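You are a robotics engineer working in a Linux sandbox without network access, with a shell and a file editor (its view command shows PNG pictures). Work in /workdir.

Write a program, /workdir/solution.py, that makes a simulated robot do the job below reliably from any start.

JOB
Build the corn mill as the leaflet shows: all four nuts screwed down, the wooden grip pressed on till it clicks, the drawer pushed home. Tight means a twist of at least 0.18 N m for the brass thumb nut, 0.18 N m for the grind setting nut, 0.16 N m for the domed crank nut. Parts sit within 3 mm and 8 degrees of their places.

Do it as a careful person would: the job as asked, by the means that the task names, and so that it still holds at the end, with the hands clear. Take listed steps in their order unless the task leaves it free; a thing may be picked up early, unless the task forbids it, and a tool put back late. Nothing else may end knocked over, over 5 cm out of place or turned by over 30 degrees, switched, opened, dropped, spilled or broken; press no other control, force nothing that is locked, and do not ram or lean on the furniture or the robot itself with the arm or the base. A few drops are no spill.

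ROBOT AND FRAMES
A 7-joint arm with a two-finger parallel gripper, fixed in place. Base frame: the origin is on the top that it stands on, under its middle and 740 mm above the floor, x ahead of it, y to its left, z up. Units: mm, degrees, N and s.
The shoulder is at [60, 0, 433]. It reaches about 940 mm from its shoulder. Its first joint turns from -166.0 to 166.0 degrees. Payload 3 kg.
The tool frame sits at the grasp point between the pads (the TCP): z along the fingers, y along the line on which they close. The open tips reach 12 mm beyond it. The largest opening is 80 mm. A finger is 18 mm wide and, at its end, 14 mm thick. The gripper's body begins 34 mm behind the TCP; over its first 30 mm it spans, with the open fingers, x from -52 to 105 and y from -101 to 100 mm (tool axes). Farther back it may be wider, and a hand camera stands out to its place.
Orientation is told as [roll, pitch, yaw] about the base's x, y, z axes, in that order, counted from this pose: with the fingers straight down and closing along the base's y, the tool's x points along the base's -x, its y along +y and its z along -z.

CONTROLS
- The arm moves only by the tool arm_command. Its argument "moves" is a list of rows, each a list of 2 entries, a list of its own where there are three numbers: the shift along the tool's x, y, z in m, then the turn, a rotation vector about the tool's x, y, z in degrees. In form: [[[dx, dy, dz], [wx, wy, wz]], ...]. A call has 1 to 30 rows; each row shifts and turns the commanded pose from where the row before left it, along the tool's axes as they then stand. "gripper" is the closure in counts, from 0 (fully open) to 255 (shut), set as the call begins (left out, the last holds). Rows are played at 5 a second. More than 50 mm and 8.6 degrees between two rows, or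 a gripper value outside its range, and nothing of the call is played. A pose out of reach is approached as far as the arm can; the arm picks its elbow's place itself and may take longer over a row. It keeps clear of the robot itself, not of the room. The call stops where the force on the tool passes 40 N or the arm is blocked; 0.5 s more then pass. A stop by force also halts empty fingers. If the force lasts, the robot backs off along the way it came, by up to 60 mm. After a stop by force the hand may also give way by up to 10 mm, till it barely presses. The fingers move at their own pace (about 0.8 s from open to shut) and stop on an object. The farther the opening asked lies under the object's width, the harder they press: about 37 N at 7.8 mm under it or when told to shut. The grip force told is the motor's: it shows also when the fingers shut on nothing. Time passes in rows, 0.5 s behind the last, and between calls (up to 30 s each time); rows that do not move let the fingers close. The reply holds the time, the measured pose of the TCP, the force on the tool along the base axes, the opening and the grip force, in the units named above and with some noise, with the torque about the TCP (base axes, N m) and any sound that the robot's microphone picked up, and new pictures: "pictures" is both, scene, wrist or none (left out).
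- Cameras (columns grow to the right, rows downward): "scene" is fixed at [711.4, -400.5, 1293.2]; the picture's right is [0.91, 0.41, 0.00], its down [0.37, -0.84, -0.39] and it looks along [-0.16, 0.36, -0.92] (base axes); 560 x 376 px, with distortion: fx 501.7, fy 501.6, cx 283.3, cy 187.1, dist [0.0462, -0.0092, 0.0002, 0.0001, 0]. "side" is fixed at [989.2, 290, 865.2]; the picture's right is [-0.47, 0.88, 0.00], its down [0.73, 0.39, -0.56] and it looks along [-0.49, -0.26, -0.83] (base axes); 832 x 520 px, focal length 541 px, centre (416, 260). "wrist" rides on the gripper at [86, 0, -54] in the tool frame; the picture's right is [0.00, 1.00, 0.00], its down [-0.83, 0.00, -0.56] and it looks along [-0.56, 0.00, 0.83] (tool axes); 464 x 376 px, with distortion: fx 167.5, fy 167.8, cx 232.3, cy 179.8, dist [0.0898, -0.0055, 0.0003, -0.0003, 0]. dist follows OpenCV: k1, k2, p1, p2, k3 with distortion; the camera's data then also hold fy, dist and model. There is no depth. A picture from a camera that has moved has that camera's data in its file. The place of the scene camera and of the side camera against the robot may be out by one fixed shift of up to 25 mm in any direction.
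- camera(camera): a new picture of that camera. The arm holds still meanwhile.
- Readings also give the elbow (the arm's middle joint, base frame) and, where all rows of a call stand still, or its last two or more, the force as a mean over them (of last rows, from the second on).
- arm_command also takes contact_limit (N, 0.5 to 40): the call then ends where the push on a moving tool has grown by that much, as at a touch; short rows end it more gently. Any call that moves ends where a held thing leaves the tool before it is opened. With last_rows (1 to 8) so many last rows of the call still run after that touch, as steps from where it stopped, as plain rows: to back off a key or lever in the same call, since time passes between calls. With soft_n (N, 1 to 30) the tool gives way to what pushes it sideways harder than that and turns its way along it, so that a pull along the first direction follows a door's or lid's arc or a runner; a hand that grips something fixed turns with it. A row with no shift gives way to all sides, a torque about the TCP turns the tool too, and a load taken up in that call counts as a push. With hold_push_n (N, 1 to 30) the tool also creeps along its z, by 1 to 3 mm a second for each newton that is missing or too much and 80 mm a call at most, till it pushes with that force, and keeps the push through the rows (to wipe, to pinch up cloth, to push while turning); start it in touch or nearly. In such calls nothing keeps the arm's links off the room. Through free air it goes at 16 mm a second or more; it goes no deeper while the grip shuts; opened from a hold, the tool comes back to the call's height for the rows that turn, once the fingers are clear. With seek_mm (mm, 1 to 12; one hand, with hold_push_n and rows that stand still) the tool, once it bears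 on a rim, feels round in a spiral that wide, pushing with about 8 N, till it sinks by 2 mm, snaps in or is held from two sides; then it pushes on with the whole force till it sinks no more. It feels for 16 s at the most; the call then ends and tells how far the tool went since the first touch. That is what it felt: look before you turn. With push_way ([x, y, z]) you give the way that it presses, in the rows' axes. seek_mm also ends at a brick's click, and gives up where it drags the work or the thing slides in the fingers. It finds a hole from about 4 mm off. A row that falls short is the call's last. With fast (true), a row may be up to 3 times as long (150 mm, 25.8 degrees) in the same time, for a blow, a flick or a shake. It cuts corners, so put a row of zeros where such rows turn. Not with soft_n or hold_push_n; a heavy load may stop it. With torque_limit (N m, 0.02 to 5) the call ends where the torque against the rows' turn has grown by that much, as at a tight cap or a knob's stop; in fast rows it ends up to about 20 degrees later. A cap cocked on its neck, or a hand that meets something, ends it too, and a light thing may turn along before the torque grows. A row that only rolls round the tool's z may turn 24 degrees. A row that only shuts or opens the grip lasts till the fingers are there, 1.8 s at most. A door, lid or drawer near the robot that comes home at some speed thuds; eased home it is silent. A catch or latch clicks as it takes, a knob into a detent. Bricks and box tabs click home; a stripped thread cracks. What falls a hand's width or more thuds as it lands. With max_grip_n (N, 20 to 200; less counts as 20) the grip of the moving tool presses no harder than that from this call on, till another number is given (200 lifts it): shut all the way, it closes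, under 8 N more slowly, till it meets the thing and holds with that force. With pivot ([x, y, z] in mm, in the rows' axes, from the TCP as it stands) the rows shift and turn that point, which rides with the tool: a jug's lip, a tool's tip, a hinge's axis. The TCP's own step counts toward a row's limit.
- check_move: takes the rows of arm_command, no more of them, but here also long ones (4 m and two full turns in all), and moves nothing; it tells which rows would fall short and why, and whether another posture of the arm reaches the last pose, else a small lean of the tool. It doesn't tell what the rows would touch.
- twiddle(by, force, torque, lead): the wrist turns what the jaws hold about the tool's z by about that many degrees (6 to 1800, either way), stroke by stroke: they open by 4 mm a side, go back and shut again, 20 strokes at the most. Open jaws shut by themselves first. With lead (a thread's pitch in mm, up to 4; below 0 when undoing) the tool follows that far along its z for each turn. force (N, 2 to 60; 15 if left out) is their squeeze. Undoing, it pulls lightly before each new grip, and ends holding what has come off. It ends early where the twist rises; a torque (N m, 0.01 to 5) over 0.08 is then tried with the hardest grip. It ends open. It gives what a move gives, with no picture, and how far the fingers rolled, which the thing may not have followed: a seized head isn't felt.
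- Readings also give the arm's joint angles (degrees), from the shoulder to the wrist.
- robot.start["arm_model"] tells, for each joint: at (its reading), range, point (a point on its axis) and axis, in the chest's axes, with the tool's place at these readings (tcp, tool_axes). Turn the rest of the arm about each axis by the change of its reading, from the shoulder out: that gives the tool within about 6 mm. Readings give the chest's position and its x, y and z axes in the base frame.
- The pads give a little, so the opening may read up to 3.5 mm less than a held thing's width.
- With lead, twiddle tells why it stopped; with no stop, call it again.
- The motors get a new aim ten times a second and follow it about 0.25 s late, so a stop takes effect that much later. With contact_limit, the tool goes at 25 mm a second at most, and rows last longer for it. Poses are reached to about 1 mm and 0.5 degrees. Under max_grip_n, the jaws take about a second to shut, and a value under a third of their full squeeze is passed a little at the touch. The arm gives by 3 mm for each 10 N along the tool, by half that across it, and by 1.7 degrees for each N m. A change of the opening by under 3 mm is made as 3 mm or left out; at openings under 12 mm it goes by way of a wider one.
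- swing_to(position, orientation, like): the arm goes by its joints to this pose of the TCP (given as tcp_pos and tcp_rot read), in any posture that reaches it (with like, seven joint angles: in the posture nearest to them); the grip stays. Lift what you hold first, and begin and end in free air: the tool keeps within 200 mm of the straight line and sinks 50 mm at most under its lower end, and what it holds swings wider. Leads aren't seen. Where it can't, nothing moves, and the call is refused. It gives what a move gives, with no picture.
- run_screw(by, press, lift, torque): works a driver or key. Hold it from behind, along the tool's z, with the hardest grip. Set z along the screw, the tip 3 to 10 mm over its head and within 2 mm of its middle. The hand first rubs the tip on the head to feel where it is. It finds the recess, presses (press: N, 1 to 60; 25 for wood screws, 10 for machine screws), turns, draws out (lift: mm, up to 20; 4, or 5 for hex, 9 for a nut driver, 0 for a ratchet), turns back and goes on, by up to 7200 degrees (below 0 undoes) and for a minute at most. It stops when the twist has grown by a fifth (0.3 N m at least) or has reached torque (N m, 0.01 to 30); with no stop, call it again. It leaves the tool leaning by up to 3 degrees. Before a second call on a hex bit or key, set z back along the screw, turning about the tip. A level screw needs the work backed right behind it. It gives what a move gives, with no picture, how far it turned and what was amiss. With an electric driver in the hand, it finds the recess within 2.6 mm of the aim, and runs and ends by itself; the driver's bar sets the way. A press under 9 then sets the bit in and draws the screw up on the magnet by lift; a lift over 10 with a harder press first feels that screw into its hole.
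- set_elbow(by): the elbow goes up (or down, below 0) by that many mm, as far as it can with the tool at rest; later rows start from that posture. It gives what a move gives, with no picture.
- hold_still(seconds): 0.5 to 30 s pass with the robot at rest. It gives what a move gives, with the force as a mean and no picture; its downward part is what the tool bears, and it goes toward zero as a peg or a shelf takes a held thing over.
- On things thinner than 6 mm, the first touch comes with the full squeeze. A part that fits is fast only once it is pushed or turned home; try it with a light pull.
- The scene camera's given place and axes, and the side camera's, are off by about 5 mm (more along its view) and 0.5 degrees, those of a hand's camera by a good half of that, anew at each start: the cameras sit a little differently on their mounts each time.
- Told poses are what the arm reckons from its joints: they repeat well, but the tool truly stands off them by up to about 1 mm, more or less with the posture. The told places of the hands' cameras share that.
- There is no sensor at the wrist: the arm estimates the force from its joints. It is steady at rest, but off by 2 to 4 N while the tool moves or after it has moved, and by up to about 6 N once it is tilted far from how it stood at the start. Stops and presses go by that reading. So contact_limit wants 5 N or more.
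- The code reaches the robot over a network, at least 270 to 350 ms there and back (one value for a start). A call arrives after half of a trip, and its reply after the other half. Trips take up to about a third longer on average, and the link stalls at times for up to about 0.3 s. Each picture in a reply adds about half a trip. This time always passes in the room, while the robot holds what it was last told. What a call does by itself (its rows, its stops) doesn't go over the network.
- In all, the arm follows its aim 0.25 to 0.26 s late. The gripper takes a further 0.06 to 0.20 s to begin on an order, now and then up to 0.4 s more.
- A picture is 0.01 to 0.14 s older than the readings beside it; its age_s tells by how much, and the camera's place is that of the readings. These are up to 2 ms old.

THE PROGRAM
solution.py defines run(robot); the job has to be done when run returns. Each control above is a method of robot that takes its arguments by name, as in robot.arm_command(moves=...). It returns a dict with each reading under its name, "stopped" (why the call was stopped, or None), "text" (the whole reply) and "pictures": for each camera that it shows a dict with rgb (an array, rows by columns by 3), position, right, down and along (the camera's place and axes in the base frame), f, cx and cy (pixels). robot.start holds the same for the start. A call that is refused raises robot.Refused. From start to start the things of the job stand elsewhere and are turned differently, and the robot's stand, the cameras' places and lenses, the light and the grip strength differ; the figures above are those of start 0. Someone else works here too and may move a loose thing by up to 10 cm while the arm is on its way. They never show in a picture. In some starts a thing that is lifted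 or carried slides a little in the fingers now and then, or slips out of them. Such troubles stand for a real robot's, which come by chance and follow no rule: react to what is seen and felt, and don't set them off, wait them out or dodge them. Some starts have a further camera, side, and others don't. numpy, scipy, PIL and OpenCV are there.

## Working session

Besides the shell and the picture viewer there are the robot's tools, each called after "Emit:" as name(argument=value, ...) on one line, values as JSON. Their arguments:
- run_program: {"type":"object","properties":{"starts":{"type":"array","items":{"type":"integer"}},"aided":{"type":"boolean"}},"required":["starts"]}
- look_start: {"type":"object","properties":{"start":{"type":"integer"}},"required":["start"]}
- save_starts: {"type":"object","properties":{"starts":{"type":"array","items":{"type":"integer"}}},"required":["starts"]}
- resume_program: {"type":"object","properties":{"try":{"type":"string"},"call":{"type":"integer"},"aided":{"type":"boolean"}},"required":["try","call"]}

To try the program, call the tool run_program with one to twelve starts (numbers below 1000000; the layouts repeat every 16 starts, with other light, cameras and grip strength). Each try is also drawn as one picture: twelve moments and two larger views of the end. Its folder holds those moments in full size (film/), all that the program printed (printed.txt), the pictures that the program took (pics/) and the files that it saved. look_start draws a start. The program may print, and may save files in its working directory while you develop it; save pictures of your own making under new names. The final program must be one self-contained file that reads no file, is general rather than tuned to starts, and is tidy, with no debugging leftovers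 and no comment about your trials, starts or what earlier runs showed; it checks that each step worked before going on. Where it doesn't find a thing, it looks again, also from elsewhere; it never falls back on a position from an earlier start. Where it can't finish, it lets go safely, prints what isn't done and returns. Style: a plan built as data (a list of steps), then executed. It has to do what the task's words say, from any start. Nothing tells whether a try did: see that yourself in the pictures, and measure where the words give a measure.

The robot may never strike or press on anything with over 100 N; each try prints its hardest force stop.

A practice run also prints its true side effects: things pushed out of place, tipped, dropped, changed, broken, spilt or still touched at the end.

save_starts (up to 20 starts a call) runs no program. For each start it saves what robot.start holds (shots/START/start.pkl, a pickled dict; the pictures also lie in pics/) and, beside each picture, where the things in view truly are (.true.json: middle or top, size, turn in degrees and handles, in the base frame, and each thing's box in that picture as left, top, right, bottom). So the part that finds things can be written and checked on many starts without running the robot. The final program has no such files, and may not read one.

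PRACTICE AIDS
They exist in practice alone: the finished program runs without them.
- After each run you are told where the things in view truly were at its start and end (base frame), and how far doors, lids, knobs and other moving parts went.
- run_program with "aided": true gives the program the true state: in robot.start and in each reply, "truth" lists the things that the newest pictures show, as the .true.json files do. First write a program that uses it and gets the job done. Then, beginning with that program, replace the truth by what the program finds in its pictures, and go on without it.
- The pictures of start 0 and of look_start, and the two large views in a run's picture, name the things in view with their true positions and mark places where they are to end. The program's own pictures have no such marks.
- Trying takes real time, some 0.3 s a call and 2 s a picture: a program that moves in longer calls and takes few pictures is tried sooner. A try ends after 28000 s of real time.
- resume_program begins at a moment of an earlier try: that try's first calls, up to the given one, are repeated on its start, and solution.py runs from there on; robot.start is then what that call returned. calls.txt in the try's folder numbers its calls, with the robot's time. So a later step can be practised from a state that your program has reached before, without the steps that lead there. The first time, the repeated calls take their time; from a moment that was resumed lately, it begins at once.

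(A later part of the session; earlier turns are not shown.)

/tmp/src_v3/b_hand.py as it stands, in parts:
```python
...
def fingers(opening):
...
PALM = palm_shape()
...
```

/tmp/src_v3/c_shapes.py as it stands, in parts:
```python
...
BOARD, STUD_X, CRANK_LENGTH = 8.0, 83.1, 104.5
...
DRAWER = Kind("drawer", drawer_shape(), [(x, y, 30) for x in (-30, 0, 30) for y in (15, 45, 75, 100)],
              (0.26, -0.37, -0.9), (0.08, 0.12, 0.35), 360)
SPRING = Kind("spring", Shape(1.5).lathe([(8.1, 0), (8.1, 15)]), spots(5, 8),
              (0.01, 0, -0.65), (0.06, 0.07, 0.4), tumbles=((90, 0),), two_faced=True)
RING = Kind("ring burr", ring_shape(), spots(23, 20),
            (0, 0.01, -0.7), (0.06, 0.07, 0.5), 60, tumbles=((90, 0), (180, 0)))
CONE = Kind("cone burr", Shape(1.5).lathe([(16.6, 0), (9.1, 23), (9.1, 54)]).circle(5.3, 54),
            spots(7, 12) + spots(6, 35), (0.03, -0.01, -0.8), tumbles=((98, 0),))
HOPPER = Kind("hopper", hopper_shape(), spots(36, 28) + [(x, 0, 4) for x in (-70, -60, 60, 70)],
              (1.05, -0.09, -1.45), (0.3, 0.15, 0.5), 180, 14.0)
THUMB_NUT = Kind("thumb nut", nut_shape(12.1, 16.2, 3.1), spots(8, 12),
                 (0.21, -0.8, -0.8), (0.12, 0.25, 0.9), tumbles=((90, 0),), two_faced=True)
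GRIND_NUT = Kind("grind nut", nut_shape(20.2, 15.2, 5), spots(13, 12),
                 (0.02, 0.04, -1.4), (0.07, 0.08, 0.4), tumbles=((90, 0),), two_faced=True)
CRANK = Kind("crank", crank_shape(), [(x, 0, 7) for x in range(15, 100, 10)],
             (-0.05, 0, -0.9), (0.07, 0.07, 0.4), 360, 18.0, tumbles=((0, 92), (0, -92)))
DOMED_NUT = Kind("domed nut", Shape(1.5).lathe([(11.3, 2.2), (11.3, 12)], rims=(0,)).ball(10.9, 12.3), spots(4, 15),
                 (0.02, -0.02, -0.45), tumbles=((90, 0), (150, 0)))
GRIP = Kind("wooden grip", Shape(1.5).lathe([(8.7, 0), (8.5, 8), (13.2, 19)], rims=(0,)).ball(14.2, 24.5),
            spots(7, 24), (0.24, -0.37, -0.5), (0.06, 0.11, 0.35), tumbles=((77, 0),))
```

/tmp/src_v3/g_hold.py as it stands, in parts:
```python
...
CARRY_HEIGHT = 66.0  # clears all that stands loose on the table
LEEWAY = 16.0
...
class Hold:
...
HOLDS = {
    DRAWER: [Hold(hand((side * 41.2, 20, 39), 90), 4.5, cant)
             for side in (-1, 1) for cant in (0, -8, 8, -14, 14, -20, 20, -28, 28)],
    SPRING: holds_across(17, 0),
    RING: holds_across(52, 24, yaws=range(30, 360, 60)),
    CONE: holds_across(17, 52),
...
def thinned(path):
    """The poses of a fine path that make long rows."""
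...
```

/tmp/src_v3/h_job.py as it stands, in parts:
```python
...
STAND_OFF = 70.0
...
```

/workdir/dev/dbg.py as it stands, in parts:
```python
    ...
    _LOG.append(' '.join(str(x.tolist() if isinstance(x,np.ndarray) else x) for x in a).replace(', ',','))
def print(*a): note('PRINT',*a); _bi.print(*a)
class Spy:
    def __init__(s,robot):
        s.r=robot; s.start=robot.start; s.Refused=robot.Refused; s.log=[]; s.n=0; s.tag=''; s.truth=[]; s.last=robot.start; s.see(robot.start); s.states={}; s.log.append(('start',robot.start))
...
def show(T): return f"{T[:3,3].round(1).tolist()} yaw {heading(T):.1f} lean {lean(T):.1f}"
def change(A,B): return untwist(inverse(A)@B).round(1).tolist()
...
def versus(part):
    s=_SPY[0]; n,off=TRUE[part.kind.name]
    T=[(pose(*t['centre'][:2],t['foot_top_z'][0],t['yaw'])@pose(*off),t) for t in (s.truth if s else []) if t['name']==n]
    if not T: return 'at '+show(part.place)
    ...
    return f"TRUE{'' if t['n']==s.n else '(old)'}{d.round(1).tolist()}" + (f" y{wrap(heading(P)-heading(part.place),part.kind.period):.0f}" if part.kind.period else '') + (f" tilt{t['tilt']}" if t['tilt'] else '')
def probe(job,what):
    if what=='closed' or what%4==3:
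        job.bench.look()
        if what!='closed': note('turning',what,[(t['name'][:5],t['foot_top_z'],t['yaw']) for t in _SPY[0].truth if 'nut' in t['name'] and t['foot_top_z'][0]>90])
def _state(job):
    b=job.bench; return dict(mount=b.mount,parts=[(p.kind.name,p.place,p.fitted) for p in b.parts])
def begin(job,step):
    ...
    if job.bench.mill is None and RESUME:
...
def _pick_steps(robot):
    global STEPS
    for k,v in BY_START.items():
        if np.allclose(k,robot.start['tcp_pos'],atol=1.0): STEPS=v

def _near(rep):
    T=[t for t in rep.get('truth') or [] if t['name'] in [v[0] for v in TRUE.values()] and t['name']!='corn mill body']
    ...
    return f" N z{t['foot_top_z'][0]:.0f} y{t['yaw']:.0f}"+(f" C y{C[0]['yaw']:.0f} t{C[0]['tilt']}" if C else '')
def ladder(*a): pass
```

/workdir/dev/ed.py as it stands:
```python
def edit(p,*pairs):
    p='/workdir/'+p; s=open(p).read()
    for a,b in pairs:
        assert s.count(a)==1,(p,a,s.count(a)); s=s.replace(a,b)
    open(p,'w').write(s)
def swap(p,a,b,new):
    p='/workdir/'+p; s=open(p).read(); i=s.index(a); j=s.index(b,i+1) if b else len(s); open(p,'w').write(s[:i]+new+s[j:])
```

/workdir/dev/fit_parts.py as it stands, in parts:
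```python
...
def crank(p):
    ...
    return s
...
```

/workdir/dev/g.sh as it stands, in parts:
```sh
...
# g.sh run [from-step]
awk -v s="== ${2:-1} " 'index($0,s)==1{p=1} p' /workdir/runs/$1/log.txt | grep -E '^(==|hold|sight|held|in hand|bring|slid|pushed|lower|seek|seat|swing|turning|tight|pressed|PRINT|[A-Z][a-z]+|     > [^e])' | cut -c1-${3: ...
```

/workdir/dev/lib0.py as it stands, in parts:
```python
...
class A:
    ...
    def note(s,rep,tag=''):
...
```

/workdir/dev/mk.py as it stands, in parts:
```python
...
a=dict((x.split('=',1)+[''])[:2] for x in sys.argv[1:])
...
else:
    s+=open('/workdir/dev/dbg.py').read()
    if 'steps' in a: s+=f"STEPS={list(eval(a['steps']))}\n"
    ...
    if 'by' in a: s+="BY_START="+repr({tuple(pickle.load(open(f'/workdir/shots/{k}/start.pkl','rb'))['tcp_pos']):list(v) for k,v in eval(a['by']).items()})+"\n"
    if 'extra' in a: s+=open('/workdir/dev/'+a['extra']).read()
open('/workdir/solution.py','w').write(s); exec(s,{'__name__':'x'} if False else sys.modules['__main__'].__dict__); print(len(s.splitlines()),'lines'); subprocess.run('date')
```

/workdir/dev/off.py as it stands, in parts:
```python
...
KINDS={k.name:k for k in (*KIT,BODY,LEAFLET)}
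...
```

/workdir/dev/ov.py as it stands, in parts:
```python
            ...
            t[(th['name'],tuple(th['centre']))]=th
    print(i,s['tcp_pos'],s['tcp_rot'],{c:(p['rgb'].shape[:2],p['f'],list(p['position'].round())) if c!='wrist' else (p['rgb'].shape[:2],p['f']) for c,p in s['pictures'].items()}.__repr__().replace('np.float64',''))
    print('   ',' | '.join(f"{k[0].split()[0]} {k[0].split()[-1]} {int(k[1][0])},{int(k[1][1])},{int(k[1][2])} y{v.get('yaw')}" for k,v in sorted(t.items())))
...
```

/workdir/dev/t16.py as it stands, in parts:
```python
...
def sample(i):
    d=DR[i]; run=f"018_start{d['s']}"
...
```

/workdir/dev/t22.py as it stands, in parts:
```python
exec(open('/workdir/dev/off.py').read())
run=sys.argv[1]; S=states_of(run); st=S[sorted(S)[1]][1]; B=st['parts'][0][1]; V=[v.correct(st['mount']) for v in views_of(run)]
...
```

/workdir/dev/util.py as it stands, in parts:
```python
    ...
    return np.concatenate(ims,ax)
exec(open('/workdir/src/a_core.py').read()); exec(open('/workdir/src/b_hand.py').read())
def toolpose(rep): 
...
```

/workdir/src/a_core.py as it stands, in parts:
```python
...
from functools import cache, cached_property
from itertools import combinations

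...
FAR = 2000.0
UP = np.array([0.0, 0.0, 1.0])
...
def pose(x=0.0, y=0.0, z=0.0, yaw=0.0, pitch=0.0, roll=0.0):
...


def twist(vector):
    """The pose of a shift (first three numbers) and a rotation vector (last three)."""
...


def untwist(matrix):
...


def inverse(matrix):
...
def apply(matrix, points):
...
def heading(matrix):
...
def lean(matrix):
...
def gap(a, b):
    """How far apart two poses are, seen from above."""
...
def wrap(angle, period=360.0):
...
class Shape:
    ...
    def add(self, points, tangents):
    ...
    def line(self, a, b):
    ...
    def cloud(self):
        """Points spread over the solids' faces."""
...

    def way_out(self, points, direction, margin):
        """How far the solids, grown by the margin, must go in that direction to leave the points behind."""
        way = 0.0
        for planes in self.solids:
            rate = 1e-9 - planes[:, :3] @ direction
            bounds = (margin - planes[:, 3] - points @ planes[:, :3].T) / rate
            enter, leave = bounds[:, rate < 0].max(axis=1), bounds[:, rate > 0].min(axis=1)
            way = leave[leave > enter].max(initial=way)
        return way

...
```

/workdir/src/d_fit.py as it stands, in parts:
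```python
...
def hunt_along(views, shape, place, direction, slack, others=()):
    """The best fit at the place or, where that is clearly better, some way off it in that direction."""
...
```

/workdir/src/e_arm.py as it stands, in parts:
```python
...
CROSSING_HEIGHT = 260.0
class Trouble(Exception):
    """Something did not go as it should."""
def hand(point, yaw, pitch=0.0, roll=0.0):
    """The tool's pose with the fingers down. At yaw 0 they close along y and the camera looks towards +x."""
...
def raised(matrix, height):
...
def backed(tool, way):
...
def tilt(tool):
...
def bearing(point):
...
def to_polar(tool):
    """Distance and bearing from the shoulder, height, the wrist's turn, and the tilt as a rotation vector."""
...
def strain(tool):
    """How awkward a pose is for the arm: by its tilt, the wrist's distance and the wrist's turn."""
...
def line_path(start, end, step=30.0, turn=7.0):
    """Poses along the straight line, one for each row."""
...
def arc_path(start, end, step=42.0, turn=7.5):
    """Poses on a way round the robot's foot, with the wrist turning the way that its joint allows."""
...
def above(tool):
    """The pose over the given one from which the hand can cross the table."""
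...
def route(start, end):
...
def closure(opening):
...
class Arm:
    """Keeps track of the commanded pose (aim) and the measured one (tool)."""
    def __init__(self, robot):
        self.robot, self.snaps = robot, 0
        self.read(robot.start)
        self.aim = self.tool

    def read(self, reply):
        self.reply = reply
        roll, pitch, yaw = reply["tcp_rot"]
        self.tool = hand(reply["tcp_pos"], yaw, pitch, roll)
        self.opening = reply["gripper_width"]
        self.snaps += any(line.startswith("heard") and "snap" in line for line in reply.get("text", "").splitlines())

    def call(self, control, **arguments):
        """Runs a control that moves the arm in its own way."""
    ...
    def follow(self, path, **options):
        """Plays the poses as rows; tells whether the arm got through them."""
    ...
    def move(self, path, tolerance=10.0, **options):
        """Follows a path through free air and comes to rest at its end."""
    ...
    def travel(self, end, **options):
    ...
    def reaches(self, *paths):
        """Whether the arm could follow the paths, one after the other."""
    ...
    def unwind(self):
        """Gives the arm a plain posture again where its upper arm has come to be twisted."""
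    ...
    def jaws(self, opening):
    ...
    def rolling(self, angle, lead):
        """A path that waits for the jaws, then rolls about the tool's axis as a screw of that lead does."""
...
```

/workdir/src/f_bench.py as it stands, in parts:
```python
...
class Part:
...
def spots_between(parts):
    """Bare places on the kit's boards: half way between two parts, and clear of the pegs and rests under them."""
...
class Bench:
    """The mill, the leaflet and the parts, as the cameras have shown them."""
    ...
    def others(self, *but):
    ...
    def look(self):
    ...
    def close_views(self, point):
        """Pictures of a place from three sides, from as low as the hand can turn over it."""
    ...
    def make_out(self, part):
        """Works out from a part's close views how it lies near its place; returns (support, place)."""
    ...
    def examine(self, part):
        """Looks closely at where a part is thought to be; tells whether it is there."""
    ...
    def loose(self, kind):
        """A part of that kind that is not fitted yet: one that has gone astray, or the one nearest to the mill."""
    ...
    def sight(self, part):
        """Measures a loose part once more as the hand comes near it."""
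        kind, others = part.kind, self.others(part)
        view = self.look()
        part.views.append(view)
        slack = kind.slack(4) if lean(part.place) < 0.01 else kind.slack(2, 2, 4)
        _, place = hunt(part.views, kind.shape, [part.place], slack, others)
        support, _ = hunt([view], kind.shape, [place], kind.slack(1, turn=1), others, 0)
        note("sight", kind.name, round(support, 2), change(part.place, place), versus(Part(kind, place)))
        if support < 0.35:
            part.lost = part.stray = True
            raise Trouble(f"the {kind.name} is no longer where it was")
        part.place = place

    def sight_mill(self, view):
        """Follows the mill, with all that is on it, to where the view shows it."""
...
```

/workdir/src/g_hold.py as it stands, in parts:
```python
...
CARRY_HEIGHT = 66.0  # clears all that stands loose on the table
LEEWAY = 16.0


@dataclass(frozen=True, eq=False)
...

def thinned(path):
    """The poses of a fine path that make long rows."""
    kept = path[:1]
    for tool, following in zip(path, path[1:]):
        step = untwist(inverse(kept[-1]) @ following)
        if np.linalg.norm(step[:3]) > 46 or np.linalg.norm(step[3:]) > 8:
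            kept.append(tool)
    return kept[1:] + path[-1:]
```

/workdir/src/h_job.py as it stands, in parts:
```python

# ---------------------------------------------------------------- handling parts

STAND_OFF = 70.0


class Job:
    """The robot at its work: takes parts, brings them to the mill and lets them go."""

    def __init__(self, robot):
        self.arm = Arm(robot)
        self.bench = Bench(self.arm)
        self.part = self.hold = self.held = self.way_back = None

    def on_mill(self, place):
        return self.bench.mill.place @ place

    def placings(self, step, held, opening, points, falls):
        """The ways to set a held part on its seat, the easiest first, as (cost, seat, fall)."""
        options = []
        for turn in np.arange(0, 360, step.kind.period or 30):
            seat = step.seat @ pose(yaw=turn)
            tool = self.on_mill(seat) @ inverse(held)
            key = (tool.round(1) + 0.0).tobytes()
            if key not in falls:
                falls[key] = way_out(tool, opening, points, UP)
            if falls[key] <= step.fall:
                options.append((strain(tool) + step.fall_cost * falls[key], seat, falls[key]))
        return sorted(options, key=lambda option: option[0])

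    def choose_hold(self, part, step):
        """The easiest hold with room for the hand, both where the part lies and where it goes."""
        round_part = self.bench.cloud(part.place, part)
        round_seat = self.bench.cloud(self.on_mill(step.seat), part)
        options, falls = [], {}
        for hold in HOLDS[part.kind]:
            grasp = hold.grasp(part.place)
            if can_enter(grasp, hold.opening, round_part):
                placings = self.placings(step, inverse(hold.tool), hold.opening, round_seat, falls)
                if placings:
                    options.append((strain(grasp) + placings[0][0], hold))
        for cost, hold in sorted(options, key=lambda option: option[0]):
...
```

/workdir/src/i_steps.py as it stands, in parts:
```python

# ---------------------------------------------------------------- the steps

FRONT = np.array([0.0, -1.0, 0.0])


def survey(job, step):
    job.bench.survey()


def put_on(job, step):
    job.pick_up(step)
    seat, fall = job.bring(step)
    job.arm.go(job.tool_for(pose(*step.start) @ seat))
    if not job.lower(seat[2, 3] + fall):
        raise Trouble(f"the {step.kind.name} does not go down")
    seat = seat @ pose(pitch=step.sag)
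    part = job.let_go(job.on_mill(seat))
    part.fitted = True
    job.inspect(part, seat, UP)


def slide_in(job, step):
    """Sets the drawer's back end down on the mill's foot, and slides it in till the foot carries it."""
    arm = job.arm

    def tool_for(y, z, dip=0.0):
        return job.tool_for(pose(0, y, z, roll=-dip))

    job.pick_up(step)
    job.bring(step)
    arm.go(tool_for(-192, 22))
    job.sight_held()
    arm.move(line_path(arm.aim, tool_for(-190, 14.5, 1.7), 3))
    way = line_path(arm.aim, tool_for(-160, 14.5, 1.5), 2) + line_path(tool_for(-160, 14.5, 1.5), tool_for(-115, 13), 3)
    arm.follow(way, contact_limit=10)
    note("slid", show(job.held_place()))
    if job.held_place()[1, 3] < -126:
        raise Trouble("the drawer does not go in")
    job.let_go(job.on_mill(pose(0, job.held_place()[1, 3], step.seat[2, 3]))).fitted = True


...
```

```bash
cd /workdir && python3 - <<'E'
import sys; sys.path.insert(0,'/workdir/dev'); from ed import *
edit('src/e_arm.py',('''any(line.startswith("heard") and "snap" in line for line in reply.get("text", "").splitlines())''','''"snap" in str(reply.get("heard"))'''))
edit('src/f_bench.py',("        if support < 0.35:\n            part.lost","        if support < (0.25 if part.stray else 0.4):\n            part.lost"))
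swap('src/g_hold.py','def way_out(','def thinned(','''WAIST_HEIGHTS = {SPRING: 8, CONE: 42, THUMB_NUT: 11, GRIND_NUT: 9.5, DOMED_NUT: 10, GRIP: 25}
SLANTS = np.array([hand((0, 0, 0), 0, pitch, roll) for pitch in range(-48, 61, 3) for roll in (0, -14, 14, -28, 28)])


def waists(part):
    """Frames in a part along whose y axis the jaws can shut on it, with its widths there."""
    if part.kind is RING:
        return [(pose(z=12, yaw=yaw), 52 if yaw % 60 else 59) for yaw in range(0, 360, 30)]
    if part.kind is CRANK:
        return [(pose(x, 0, 5.4, roll=roll), 8 if roll % 180 else 13.5) for x in (50, 30, 75) for roll in range(0, 360, 90)]
    level = np.degrees(np.arctan2(part.place[2, 1], part.place[2, 0]))
    return [(pose(z=WAIST_HEIGHTS[part.kind], yaw=level + yaw), HOLDS[part.kind][0].width)
            for yaw in range(0, 360, 15) if part.kind in WAIST_HEIGHTS]


def tip_holds(part):
    """Holds that take a part with the finger tips, however it lies."""
    floor = part.kind.foot(part.place)
    for frame, width in waists(part):
        for pitch in range(0, 360, 4):
            tool = backed(part.place @ frame @ pose(pitch=pitch), 5)
            if tilt(tool) < 58 and abs(tool[2, 1]) < 0.45:
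                tips = apply(tool, fingers(round(width + 13)).corners)[:, 2].min()
                yield Hold(inverse(part.place) @ raised(tool, max(floor + 2 - tips, 0)), width)


def most_upright(kind, hold):
    """How the hand sets a part down as upright as the floor lets it, as (cost, the tool's pose over the floor)."""
    ups, held = SLANTS[:, 2, :3], inverse(hold.tool)
    palm, tips, foot = (-(points @ ups.T).min(axis=0) for points in
                        (PALM.corners, fingers(hold.opening).corners, apply(held, kind.shape.corners)))
    heights = np.max([palm + 3.1, tips + 1, foot], axis=0)
    cosines = np.abs(ups @ held[:3, 2]) if kind.two_faced else ups @ held[:3, 2]
    leans, tilts = np.degrees(np.arccos(np.clip([cosines, -ups[:, 2]], -1, 1)))
    costs = 6 * np.maximum(leans, 5) + tilts + (heights - foot) ** 2
    return costs.min(), raised(SLANTS[costs.argmin()], heights[costs.argmin()])


def way_out(tool, opening, points, direction):
    """How far the hand must go in that direction to be clear of the points."""
    points, direction = apply(inverse(tool), points), direction @ tool[:3, :3]
    return max(PALM.way_out(points, direction, 3.0), fingers(opening).way_out(points, direction, 1.0))


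def can_enter(tool, opening, points, floor=BOARD):
    """Whether the hand can come down to its stand-off, and go in from there."""
    return (apply(tool, PALM.corners)[:, 2].min() > floor + 3 and way_out(tool, opening, points, -tool[:3, 2]) == 0
            and way_out(backed(tool, STAND_OFF), opening, points, UP) == 0)


def hand_bodies(tool, opening):
    return [(PALM, tool), (fingers(opening), tool)]


def rise_over(bodies, points):
    """How far the bodies must rise to clear the points with leeway."""
    return max(shape.way_out(apply(inverse(place), points), place[2, :3], LEEWAY) for shape, place in bodies)


def carry_path(start, end, opening, kind, held, points):
    """The way that takes a held part from one pose to just over another, no higher than it need be."""
    path, heights = [start, *arc_path(start, end, 10, 2.5)], []
    points = points[points[:, 2] > 25]
    for tool in path:
        tool = raised(tool, CARRY_HEIGHT - kind.foot(tool @ held))
        near = points[np.linalg.norm(points[:, :2] - tool[:2, 3], axis=1) < 260]
        heights.append(tool[2, 3] + rise_over([*hand_bodies(tool, opening), (kind.shape, tool @ held)], near))
    heights = np.minimum(np.maximum.accumulate(heights), np.maximum.accumulate(heights[::-1])[::-1])
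    apart = np.abs(np.subtract.outer(*2 * [np.arange(len(path))]))
    heights = (heights - 20 * np.maximum(apart - 1, 0)).max(axis=1)
    path = [raised(tool, height - tool[2, 3]) for tool, height in zip(path, heights)]
    return line_path(start, path[0], 40) + thinned(path)


''')
edit('src/g_hold.py',("LEEWAY = 16.0\n","LEEWAY = 16.0\nSTAND_OFF = 70.0\n"),("}\n\n\nWAIST","}\nWAIST"))
open('src/h_job.py','w').write('''

# ---------------------------------------------------------------- handling parts

def easiest_first(options):
    return sorted(options, key=lambda option: option[0])


class Job:
    """The robot at its work: takes parts, brings them to the mill and lets them go.

    A target is the pose at which a part is to be let go, in the mill's frame."""

    def __init__(self, robot):
        self.arm = Arm(robot)
        self.bench = Bench(self.arm)
        self.part = self.hold = self.held = self.source = None

    def on_mill(self, place):
        return self.bench.mill.place @ place

    def from_mill(self, place):
        return inverse(self.bench.mill.place) @ place

    def tool_for(self, target):
        return self.on_mill(target) @ inverse(self.held)

    def held_place(self):
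        return self.from_mill(self.arm.tool @ self.held)

    def is_holding(self):
        return self.part is not None and self.arm.opening > 0.5 * self.hold.width

    def fitted_at(self, step):
        parts = [part for part in self.bench.parts if part.kind is step.kind and part.fitted]
        return min(parts, key=lambda part: gap(part.place, self.on_mill(step.seat)))

    def ways_to_seat(self, part, step):
        """(cost, hold, target) options with room for the hand, both where the part lies and at its seat."""
        round_part, round_seat = (self.bench.cloud(place, part) for place in (part.place, self.on_mill(step.seat)))
        options, falls = [], {}
        for hold in HOLDS[part.kind]:
            grasp, ways = hold.grasp(part.place), []
            for turn in np.arange(0, 360, part.kind.period or 30) if can_enter(grasp, hold.opening, round_part) else ():
                seat = step.seat @ pose(yaw=turn)
                tool = self.on_mill(seat) @ hold.tool
                key = (tool.round(1) + 0.0).tobytes()
                if key not in falls:
                    falls[key] = way_out(tool, hold.opening, round_seat, UP)
                if falls[key] <= step.fall:
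                    cost = strain(grasp) + strain(tool) + step.fall_cost * falls[key]
                    ways.append((cost, hold, raised(seat, falls[key])))
            options += easiest_first(ways)[:2]
        return options

    def ways_to_stand_up(self, part):
        """(cost, hold, target) options that bring a part to a bare spot, as upright as can be."""
        points, options = self.bench.cloud(part.place, part, reach=FAR), []
        holds = [(cost + strain(hold.grasp(part.place)), hold, slant)
                 for hold in tip_holds(part) for cost, slant in [most_upright(part.kind, hold)]]
        for cost, hold, slant in easiest_first(holds):
            if len(options) < 100 and can_enter(hold.grasp(part.place), hold.opening, points):
                tools = sorted((spot @ pose(yaw=yaw) @ slant for spot in self.bench.spots for yaw in range(0, 360, 30)),
                               key=strain)
                free = (tool for tool in tools if rise_over([(part.kind.shape, tool @ inverse(hold.tool))], points) == 0
                        and can_enter(tool, hold.opening, points))
                options += [(cost + strain(tool), hold, self.from_mill(tool @ inverse(hold.tool)))
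                            for tool in islice(free, 4)]
        return options

    def choose(self, part, options):
        """The hold and the target of the easiest option that is within the arm's reach, if there is one."""
        arm, points, barred = self.arm, self.bench.cloud(part.place, part, reach=FAR), set()
        for cost, hold, target in easiest_first(options):
            grasp, end = hold.grasp(part.place), self.on_mill(target) @ hold.tool
            way_in = route(arm.aim, backed(grasp, STAND_OFF)), [backed(grasp, -4), raised(grasp, 18)]
            if hold in barred or not arm.reaches(*way_in):
                barred.add(hold)
            elif arm.reaches(*way_in, carry_path(grasp, end, hold.opening, part.kind, inverse(hold.tool), points), [end]):
                note("hold", len(options), len(barred), round(cost), to_polar(grasp).round(), hold.cant, "to", to_polar(end).round(), show(target))
                return hold, target
        return None

    def take(self, part, hold):
        arm, bench = self.arm, self.bench
        part.views = part.views[:3 * part.stray]
        for go, way in ((arm.travel, STAND_OFF), (arm.go, 32)):
            go(backed(hold.grasp(part.place), way), gripper=closure(hold.opening))
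            bench.sight(part)
        if part.stray and not part.kind.period:
            _, place = bench.make_out(part)
            if abs(lean(place) - lean(part.place)) > 30:
                part.place, part.views = place, part.views[::-1]
                raise Trouble(f"the {part.kind.name} lies otherwise than it seemed to")
        grasp = hold.grasp(part.place)
        arm.line(grasp, 4, rest=1, contact_limit=8)
        if np.linalg.norm(arm.tool[:3, 3] - grasp[:3, 3]) < 4:
            arm.jaws(0)
        if abs(arm.opening - hold.width) > 3:
            arm.jaws(hold.opening)
            part.lost = part.stray = True
            raise Trouble(f"the jaws did not get hold of the {part.kind.name}")
        self.part, self.hold = part, hold
        self.held = inverse(arm.tool @ pose(roll=-hold.cant)) @ part.place
        self.held[1, 3] = inverse(hold.tool)[1, 3]
        self.source = self.held_place()
        note("held", arm.opening, change(inverse(hold.tool), self.held))
        roofed = way_out(grasp, hold.opening, bench.cloud(grasp, part), UP) > 5
        arm.move(line_path(arm.aim, backed(arm.aim, STAND_OFF) if roofed else raised(arm.aim, 18), 6))

    def fetch(self, step):
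        """Takes a part for the step, after standing it up where it lies badly; returns its target."""
        for _ in range(5):
            part = self.bench.loose(step.kind)
            self.arm.unwind()
            is_ready = lean(part.place) < (35 if part.kind.period >= 180 else 8)
            choice = is_ready and self.choose(part, self.ways_to_seat(part, step))
            if choice:
                self.take(part, choice[0])
                return choice[1]
            choice = self.choose(part, self.ways_to_stand_up(part))
            if not choice:
                break
            self.take(part, choice[0])
            self.set_down(choice[1])
        part.lost = part.stray = True
        raise Trouble(f"the hand cannot get at the {part.kind.name}")

    def carry(self, target):
        """Brings the held part to just over the target."""
        arm, part = self.arm, self.part
        points = self.bench.cloud(part.place, part, reach=FAR)
        path = carry_path(arm.aim, self.tool_for(target), self.hold.opening, part.kind, self.held, points)
        probe(self, path)
        if self.is_holding():
            arm.follow(path + path[-1:])
            arm.aim = arm.tool
        if gap(arm.tool, path[-1]) > 10:
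            raise Trouble(f"the {part.kind.name} {'did not get there' if self.is_holding() else 'slipped out'}")

    def sight_held(self):
        """Measures the mill, and how the part sits in the fingers, which it may have slid down in."""
        part, kind = self.part, self.part.kind
        part.place = self.arm.tool @ self.held
        view = self.bench.look()
        slack = kind.slack(2, 2, 3, 2) if kind.period >= 180 else kind.slack(0.3, 2, 0, 0.3)
        support, place = hunt_along([view], kind.shape, part.place, -UP, slack)
        note("in hand", round(support, 2), change(part.place, place), versus(part), versus(Part(part.kind, place)))
        if support > 0.35:
            part.place, self.held = place, inverse(self.arm.tool) @ place
        self.bench.sight_mill(view)

    def align(self, target):
        """Brings the held part right over the target, at the height that the hand has."""
        self.sight_held()
        tool = self.tool_for(target)
        self.arm.move(line_path(self.arm.aim, raised(tool, self.arm.aim[2, 3] - tool[2, 3]), 4, 2))

    def lower(self, height):
        """Lowers the held part till it bears or has that height; tells whether it has."""
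        if self.is_holding():
            self.arm.line(raised(self.arm.aim, min(height - self.held_place()[2, 3], 0)), 2, contact_limit=6)
        note("lower", show(self.held_place()), versus(Part(self.part.kind, self.arm.tool @ self.held)))
        return self.held_place()[2, 3] < height + 3 or not self.is_holding()

    def let_go(self):
        arm, part, self.part = self.arm, self.part, None
        part.place = arm.tool @ self.held
        arm.jaws(self.hold.opening)
        arm.go(backed(arm.aim, STAND_OFF), tolerance=40)
        return part

    def set_down(self, target):
        """Sets the held part down off the mill, and sees how it comes to lie."""
        self.carry(target)
        tool = self.tool_for(target)
        self.arm.go(raised(tool, 20))
        self.arm.line(tool, 2, contact_limit=6)
        self.bench.examine(self.let_go())

    def recover(self):
        """Frees the hand after trouble, and brings it up clear of everything."""
        arm = self.arm
        arm.follow([arm.aim] * 3)
        if self.is_holding():
            self.set_down(self.source)
        elif self.part is not None:
            self.part.lost = self.part.stray = True
            self.part = None
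        elif arm.tool[2, 3] < CROSSING_HEIGHT - 40:
            arm.line(backed(arm.aim, STAND_OFF), 5, contact_limit=15)
        arm.go(above(arm.aim), tolerance=FAR)

    def sits(self, part, seat, axis=UP):
        """Looks at a part on the mill, in doubt from more sides; tells whether it is all the way on its seat."""
        arm, bench = self.arm, self.bench
        part.place, part.fitted = self.on_mill(seat), True
        yaw = bearing(arm.aim[:3, 3]) + to_polar(arm.aim)[3]
        arm.travel(hand([*part.place[:2, 3], 245], yaw) @ pose(x=70), tolerance=60, gripper=0)
        views = [bench.look()]
        bench.sight_mill(views[0])
        slack = np.r_[0.5 + 1.5 * np.abs(axis @ seat[:3, :3]), 1, 1, 1 if part.kind.period else 0]
        for least in (0.45, 0.38):
            support, place = hunt_along(views, part.kind.shape, part.place, bench.mill.place[:3, :3] @ axis, slack,
                                        bench.others(part))
            off = untwist(inverse(part.place) @ place)
            note("seat", part.kind.name, round(support, 2), off.round(1), versus(part))
            if support > least and np.linalg.norm(off[:3]) < 3 and np.linalg.norm(off[3:]) < 7:
                return True
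            if len(views) == 1:
                views += bench.close_views(part.place)
        return False
''')
s=open('src/i_steps.py').read()
open('src/i_steps.py','w').write('''

# ---------------------------------------------------------------- the steps

FRONT = np.array([0.0, -1.0, 0.0])
THREAD_TURNS = 6.1


def survey(job, step):
    job.bench.survey()


def leave_on_seat(job, step, target):
    """Lets the held part go, and counts it as loose again unless it then sits on its seat."""
    part = job.let_go()
    if not job.sits(part, raised(target, step.seat[2, 3] - target[2, 3]) @ pose(pitch=step.sag)):
        part.fitted = False
        job.bench.examine(part)
        raise Trouble(f"the {part.kind.name} does not sit on its seat")


def put_on(job, step):
    """Slides a part down over its pin, feeling for the way where it bears."""
    arm, target = job.arm, job.fetch(step)
    job.carry(target)
    job.align(target)
    for _ in range(4):
        if job.lower(target[2, 3]):
            break
        arm.follow([arm.aim] * 3, hold_push_n=7, seek_mm=3, push_way=(-arm.aim[2, :3]).tolist())
    if job.is_holding() and job.held_place()[2, 3] > target[2, 3] + (16 if step.fall else 6):
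        raise Trouble(f"the {step.kind.name} does not go down")
    leave_on_seat(job, step, target)


def put_on_studs(job, step):
    """Lowers the hopper over both studs; where it bears on one, it is lifted and tried again a little aside."""
    target = job.fetch(step)
    job.carry(target)
    job.align(target)
    job.lower(step.seat[2, 3] + 27)
    for x, y, yaw in ((0, 0, 0), (0, 0, 0), (0, 1, 0), (0, -1, 0), (1, 0, 0), (-1, 0, 0), (0, 0, 0.7), (0, 0, -0.7)):
        job.align(pose(x, y, 0, yaw) @ target)
        if job.lower(min(target[2, 3], step.seat[2, 3] + 10)):
            return leave_on_seat(job, step, target)
        job.arm.line(raised(job.arm.aim, max(step.seat[2, 3] + 27 - job.held_place()[2, 3], 4)), 3, contact_limit=15)
    raise Trouble("the hopper does not go over its studs")


def slide_in(job, step):
    """Sets the drawer's back end down on the mill's foot, and slides it in till the foot carries it."""
    arm = job.arm

    def tool_for(y, z, dip=0.0):
        return job.tool_for(pose(0, y, z, roll=-dip))

    job.fetch(step)
    job.carry(pose(0, -225))
    job.align(pose(0, -215))
    arm.go(tool_for(-192, 22))
    job.sight_held()
    arm.line(tool_for(-190, 14.5, 1.7), 3, contact_limit=10)
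    way = line_path(arm.aim, tool_for(-160, 14.5, 1.5), 2) + line_path(tool_for(-160, 14.5, 1.5), tool_for(-115, 13), 3)
    if job.is_holding():
        arm.follow(way, contact_limit=10)
    note("slid", show(job.held_place()))
    if job.held_place()[1, 3] < -135:
        arm.line(tool_for(-205, 16), 3, contact_limit=12)
        raise Trouble("the drawer does not go in")
    job.let_go().fitted = True


def push_home(job, step):
    """Pushes on the drawer's front, with a finger on each side of its knob."""
    arm = job.arm

    def tool_at(y, z=54):
        return job.on_mill(hand((0, y, z), 90, -10))

    arm.travel(tool_at(-170, 110), gripper=closure(40))
    arm.line(tool_at(-170), 5, contact_limit=10)
    for limit in (9, 9, 13):
        arm.line(tool_at(-78), 3, contact_limit=limit)
        note("pushed", job.from_mill(arm.tool)[:3, 3].round(1))
        if job.from_mill(arm.tool)[1, 3] > -86:
            break
        arm.go(tool_at(job.from_mill(arm.tool)[1, 3] - 4))
    arm.move(line_path(arm.aim, tool_at(-150)) + line_path(tool_at(-150), tool_at(-150, 110)))
    if not job.sits(job.fitted_at(step), step.seat, FRONT):
        raise Trouble("the drawer is not home")


def widest_swing(points, place, opening):
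    """How far the hand can turn a nut in one stroke without meeting anything, and the yaw to begin at."""
    best, swing = (0, 0), -5
    for spin in range(-85, 186, 5):
        yaw = bearing(place[:3, 3]) + spin
        swing = swing + 5 if can_enter(hand(place[:3, 3], yaw), opening + 5, points) else -5
        if best[0] < swing <= 235:
            best = swing, yaw
    return min(best[0], 180), best[1]


def screw_down(job, step):
    """Runs a nut down its thread stroke by stroke, then tightens it till the wrist feels the twist."""
    arm, part = job.arm, job.fitted_at(step)
    width, middle = HOLDS[step.kind][0].width, raised(step.seat, 15.5)
    opening, turns = round(width + 9), 0.0
    swing, yaw = widest_swing(job.bench.cloud(part.place, part), job.on_mill(middle), opening)
    note("swing", round(yaw - heading(job.bench.mill.place)) % 360, swing)
    if swing < 40:
        raise Trouble(f"the hand has no room to turn the {part.kind.name}")
    arm.travel(backed(hand(job.on_mill(middle)[:3, 3], yaw), 40), gripper=closure(opening))
    job.bench.sight_mill(job.bench.look())
    start = hand(job.on_mill(middle)[:3, 3], yaw)
    arm.go(backed(start, 30))
    if not arm.line(start, 4, contact_limit=8):
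        raise Trouble(f"the fingers met something on the way to the {part.kind.name}")
    while turns < THREAD_TURNS + 1:
        arm.follow(arm.rolling(swing, step.lead), gripper=255, torque_limit=0.25, max_grip_n=step.squeeze)
        resisted, angle = arm.reply["stopped"], wrap(heading(inverse(start) @ arm.tool) - 90) + 90
        back = arm.rolling(-angle, step.lead)
        arm.follow(back + line_path(back[-1], start), gripper=closure(opening), max_grip_n=200)
        turns += max(angle, 20) / 360
        if resisted and turns > THREAD_TURNS - 0.2:
            break
    note("run down after", round(turns, 1))
    tight = any(tighten(arm, start, torque) for torque in step.torques)
    arm.go(backed(arm.aim, 50))
    if not (job.sits(part, step.seat) and tight):
        raise Trouble(f"the {part.kind.name} is not {'down' if tight else 'tight'}")


def tighten(arm, start, torque):
    """Turns the nut between the jaws a little; tells whether it stood that torque."""
    arm.go(start @ pose(yaw=5))
    return "rose to the torque" in arm.call("twiddle", by=28, force=60, torque=torque)["text"]


def over_crank(job, point, opening, *but):
    """The easiest upright pose of the hand at a point of the mill, with its jaws across the crank."""
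    points = job.bench.cloud(job.on_mill(pose(*point)), *but)
    tools = [job.on_mill(hand(point, yaw, pitch)) for yaw in (270, 90) for pitch in (0, 15, -15, 30)]
    return min(tools, key=lambda tool: strain(tool) + 200 * (not can_enter(tool, opening, points)))


def straighten(job, step):
    """Brings the crank to the middle of its play, by pinching its end."""
    arm, part = job.arm, job.fitted_at(step)
    pinch = job.from_mill(over_crank(job, apply(step.seat, (CRANK_LENGTH, 0, 14)), 50, part))
    arm.travel(backed(job.on_mill(pinch), 45), gripper=closure(50))
    job.bench.sight_mill(job.bench.look())
    if arm.line(job.on_mill(pinch), 4, contact_limit=8):
        arm.follow([arm.aim] * 4, gripper=255)
        arm.jaws(50)
    arm.go(backed(arm.aim, 45))
    if not job.sits(part, step.seat):
        raise Trouble("the crank does not point to the back")


def press_on(job, step):
    """Presses on the grip's top with the shut fingers, harder each time, till it clicks."""
    arm, part = job.arm, job.fitted_at(step)
    top = backed(over_crank(job, apply(step.seat, (0, 0, 38.5 + 12)), 0, part), 0)
    arm.travel(raised(top, 25), gripper=255)
    for limit in (18, 28, 35):
        if not arm.snaps:
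            arm.line(raised(top, -16), 1, contact_limit=limit)
            note("pressed", arm.reply["wrist_force"], change(top, arm.tool))
            arm.go(raised(top, 15))
    if not (job.sits(part, step.seat) and arm.snaps):
        raise Trouble("the grip has not clicked")


@dataclass(frozen=True, eq=False)
class Step:
    name: str
    action: Callable
    kind: Kind = None
    seat: np.ndarray = None  # where the part is to be after the step, in the mill's frame
    fall: float = 0.0  # how far it may slide down by itself where the hand cannot follow
    fall_cost: float = 0.1
    sag: float = 0.0  # how far it tips by its own weight once it is let go
    lead: float = 1.0
    squeeze: float = 200.0
    torques: tuple = (0.25, 0.21, 0.21)  # tried in turn, since weak jaws slip on a small nut


PLAN = [
    Step("find the mill and its parts", survey),
    Step("slide the drawer in", slide_in, DRAWER, pose(0, -115, 12)),
    Step("push the drawer home", push_home, DRAWER, pose(0, -65.3, 12)),
    Step("put the spring on the spindle", put_on, SPRING, pose(z=80), fall=75),
    Step("put the ring burr in its socket", put_on, RING, pose(z=80), fall=60, fall_cost=2.0),
    Step("put the cone burr on the spindle", put_on, CONE, pose(z=96), fall=20),
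    Step("put the hopper on its studs", put_on_studs, HOPPER, pose(z=104), fall=17),
    Step("set the first thumb nut on its stud", put_on, THUMB_NUT, pose(STUD_X, 0, 115)),
    Step("screw the first thumb nut down", screw_down, THUMB_NUT, pose(STUD_X, 0, 109)),
    Step("set the second thumb nut on its stud", put_on, THUMB_NUT, pose(-STUD_X, 0, 115)),
    Step("screw the second thumb nut down", screw_down, THUMB_NUT, pose(-STUD_X, 0, 109)),
    Step("set the grind nut on the spindle", put_on, GRIND_NUT, pose(z=158)),
    Step("screw the grind nut down", screw_down, GRIND_NUT, pose(z=149.3), lead=1.5, squeeze=22),
    Step("put the crank on the square", put_on, CRANK, pose(z=168, yaw=90), sag=8),
    Step("set the domed nut on the spindle", put_on, DOMED_NUT, pose(z=184)),
    Step("screw the domed nut down", screw_down, DOMED_NUT, pose(z=178)),
    Step("straighten the crank", straighten, CRANK, pose(z=168, yaw=90)),
    Step("set the grip on the crank's pin", put_on, GRIP, pose(0, CRANK_LENGTH, 180)),
    Step("press the grip on", press_on, GRIP, pose(0, CRANK_LENGTH, 177.5)),
]
ATTEMPTS = 7


def tries(job, name, action):
    """Runs an action; tells whether it went without trouble."""
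    try:
        action()
        return True
    except (Trouble, job.arm.robot.Refused) as trouble:
        print(f"{name}: {trouble}")
        return False


def carry_out(job, step):
    """Does a step, beginning it anew after trouble; tells whether it got done."""
    for _ in range(ATTEMPTS):
        tries(job, "unwind the arm", job.arm.unwind)
        if tries(job, step.name, lambda: step.action(job, step)):
            return True
        if not any(tries(job, "free the hand", job.recover) for _ in range(3)):
            break
    return False


def run(robot):
    job = Job(robot)
    for number, step in enumerate(PLAN):
        begin(job, step)
        if not carry_out(job, step):
            print("Not done:", "; ".join(step.name for step in PLAN[number:]))
            break
    tries(job, "withdraw", job.withdraw)
''')
edit('src/h_job.py',('''    def sits(self''','''    def withdraw(self):
        """Leaves the hand empty and well above the work; a part still in it is first lowered till it bears."""
        if self.is_holding():
            self.lower(0)
            self.let_go()
        self.arm.go(raised(above(self.arm.aim), 60), tolerance=FAR)

    def sits(self'''))
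edit('src/a_core.py',("import combinations","import combinations, islice"))
E
grep -h -A1 "^== 6" runs/017*/log.txt | head -2; for f in runs/017*/log.txt; do awk '/^== 6/{p=1} /^== 7/{p=0} p' $f | grep -m1 "^bring" | cut -c1-20; done | tr '\n' ';'
```

```text
== 6 put the hopper on its studs cpu27
#100 check_move 
bring 2 14.0 [442.0,;bring 4 14.0 [511.0,;bring 4 14.0 [517.0,;bring 2 14.0 [479.0,;bring 2 14.0 [486.0,;bring 3 14.0 [495.0,;bring 4 14.0 [507.0,;bring 2 14.0 [499.0,;bring 3 14.0 [488.0,;
```

```bash
cd /workdir && python3 - <<'E'
import sys; sys.path.insert(0,'/workdir/dev'); from ed import *
edit('src/i_steps.py',("job.lower(min(target[2, 3], step.seat[2, 3] + 10))","job.lower(target[2, 3])"),
("if not arm.snaps:","if not arm.snapped:"),("and arm.snaps)","and arm.snapped)"),
("backed(over_crank(job, apply(step.seat, (0, 0, 38.5 + 12)), 0, part), 0)","over_crank(job, apply(step.seat, (0, 0, 38.5 + 12)), 0, part)"))
edit('src/e_arm.py',("self.robot, self.snaps = robot, 0","self.robot, self.snapped = robot, False"),("self.snaps +=","self.snapped |="))
edit('src/h_job.py',("        self.part, self.hold = part, hold\n","        self.part, self.hold, arm.snapped = part, hold, False\n"))
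swap('dev/dbg.py','def probe(','def _state(','''import random as _rn
DROPS={}; DROP_P=0; _RND=[]; _DROPPED={}
def probe(job,path):
    s=_SPY[0]; arm=job.arm
    if not _RND: _RND.append(_rn.Random(int(abs(s.start['tcp_pos'][1])*10)+SEED))
    rnd=_RND[0]
    if _DROPPED.get(s.tag) or rnd.random()>=DROP_P: _DROPPED[s.tag]=1; return
    _DROPPED[s.tag]=1; k=rnd.randrange(0,max(len(path)-2,1))
    if k and not arm.follow(path[:k]): return
    arm.follow(path[k:k+4],gripper=closure(job.hold.width+20)); arm.jaws(0)
    note('DROPPED',job.part.kind.name,k,len(path),(path[min(k+1,len(path)-1)]@job.held)[:3,3].round())
SEED=0
''')
edit('dev/dbg.py',("(p.kind.name,p.place,p.fitted) for p in b.parts]","(p.kind.name,p.place,p.fitted) for p in b.parts if not p.lost]"),
("def ladder(*a): pass\n",""),
('''        if np.allclose(k,robot.start['tcp_pos'],atol=1.0): STEPS=v
''','''        if np.allclose(k,robot.start['tcp_pos'],atol=1.0):
            STEPS=[x for x in v if isinstance(x,int)]; DROP_P=([x for x in v if isinstance(x,float)]+[DROP_P])[0]
'''),("global STEPS","global STEPS,DROP_P"),
("def print(*a): note('PRINT',*a); _bi.print(*a)","def print(*a):\n    note('PRINT',*a); s=_SPY[0]; s.states[100+s.n]=(s.n,_state(_JOB[0]))\n    if a[0].startswith('Not'): _bi.print(a[0],a[1][:40])"))
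edit('dev/mk.py',("    if 'extra' in a","    if 'drop' in a: s+=f\"DROP_P={a['drop']}\\nSEED={a.get('seed',0)}\\n\"\n    if 'extra' in a"))
edit('dev/g.sh',("(==|hold|","(==|make out|rummage|run down|hold|"))
E
cd dev && cat > t23.py <<'E'
# make_out + planning on the drop samples
__name__='x'; exec(open('/workdir/dev/t16.py').read())
for i in eval(sys.argv[1]):
    d,k,R,C,oth=sample(i); t=time.time(); c=np.array(d['L'][0][0]); S=CACHE[f"018_start{d['s']}"][1]
    job=Job.__new__(Job); b=job.bench=Bench(None); b.parts=[Part(KINDS[n],p,f) for n,p,f in S[d['k']][1]['parts']]; b.mill=b.parts[0]
    b.spots=spots_between([Part(KINDS[n],p) for n,p,f in S[sorted(S)[1]][1]['parts'][2:]])
    part=Part(k,pose(*(c+(4,-5,2)-k.middle)),views=C,stray=True); b.parts.append(part)
    m,part.place=b.make_out(part); t1=time.time(); step=[s for s in PLAN if s.kind is k][0]
    ready=lean(part.place)<(35 if k.period>=180 else 8); O=ready and job.ways_to_seat(part,step); how='seat'
    if not O: O=job.ways_to_stand_up(part); how='stand'
    o=easiest_first(O)[0] if O else None
    print(i,k.name[:6],d['L'][0][1],'->',round(lean(part.place)),round(m,2),(part.middle[:3,3]-c).round().astype(int).tolist(),how,len(O),o and (round(o[0]),round(tilt(o[1].grasp(part.place))),round(lean(o[2]))),len(b.spots),f'{t1-t:.0f}+{time.time()-t1:.0f}s',flush=True)
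E
(python3 t23.py "range(0,22)" > /tmp/a.txt 2>&1 & python3 t23.py "[22,23]+list(range(25,47))" >/tmp/b.txt 2>&1; wait; cat /tmp/a.txt /tmp/b.txt | sed 's/np.float64//g; s/\.0\b//g; s/, /,/g')
```

```text
Still running in the background as job /tmp/bash_jobs.1000/80c51ec4dc69 (pid 2306).
```

```bash
cat /tmp/a.txt /tmp/b.txt | sed 's/np.float64//g; s/\.0\b//g; s/, /,/g'; kill -- -$(cat /tmp/bash_jobs.1000/80c51ec4dc69/pid)
```

```text
0 drawer 0 -> 0 0.63 [0,-10,-1] seat 18 (14,0,0) 16 20+1s
1 spring 0 -> 0 0.67 [-1,-1,0] seat 76 (11,0,0) 16 6+25s
2 ring b 90 -> 90 0.71 [0,0,-2] stand 48 (151,58,5) 16 5+24s
3 cone b 10 -> 10 0.65 [-1,0,-1] stand 100 (100,16,3) 16 8+96s
4 hopper 4 -> 4 0.75 [0,-1,0] seat 40 (9,4,0) 16 25+14s
5 drawer 6 -> 5 0.59 [2,-10,0] seat 18 (15,5,0) 16 12+1s
6 spring 180 -> 0 0.87 [0,0,0] stand 16 (122,32,5) 16 5+65s
7 ring b 0 -> 0 0.51 [0,0,0] seat 66 (102,42,0) 16 5+30s
8 cone b 99 -> 99 0.61 [0,-1,-2] stand 100 (339,21,36) 16 6+129s
9 hopper 22 -> 21 0.56 [0,1,0] seat 48 (54,21,0) 16 20+3s
22 domed  138 -> 36 0.87 [-1,-1,2] stand 100 (83,17,5) 16 3+115s
23 wooden 0 -> 0 0.66 [-2,-2,1] seat 22 (5,0,0) 16 6+37s
25 thumb  0 -> 0 0.8 [0,0,0] stand 0 None 16 6+33s
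26 grind  0 -> 1 0.68 [0,0,-2] seat 54 (6,1,0) 16 5+18s
27 crank 0 -> 1 0.73 [0,0,-2] seat 7 (4,1,0) 16 9+1s
28 domed  90 -> 29 0.78 [1,-2,0] stand 100 (89,27,4) 16 4+115s
29 wooden 0 -> 0 0.77 [0,0,1] seat 38 (5,0,0) 16 5+12s
30 thumb  0 -> 0 0.83 [0,0,0] stand 0 None 16 6+48s
31 thumb  0 -> 0 0.88 [0,0,0] seat 100 (4,0,0) 16 5+13s
32 grind  0 -> 0 0.76 [0,0,0] seat 32 (8,0,0) 16 6+30s
33 crank 0 -> 0 0.78 [0,0,-2] seat 14 (9,0,0) 16 16+2s
34 domed  90 -> 90 0.72 [0,0,-3] stand 0 None 16 5+10s
35 wooden 0 -> 2 0.83 [1,0,1] seat 120 (8,2,0) 16 5+14s
36 thumb  0 -> 0 0.87 [0,0,0] seat 134 (4,0,0) 16 4+44s
```

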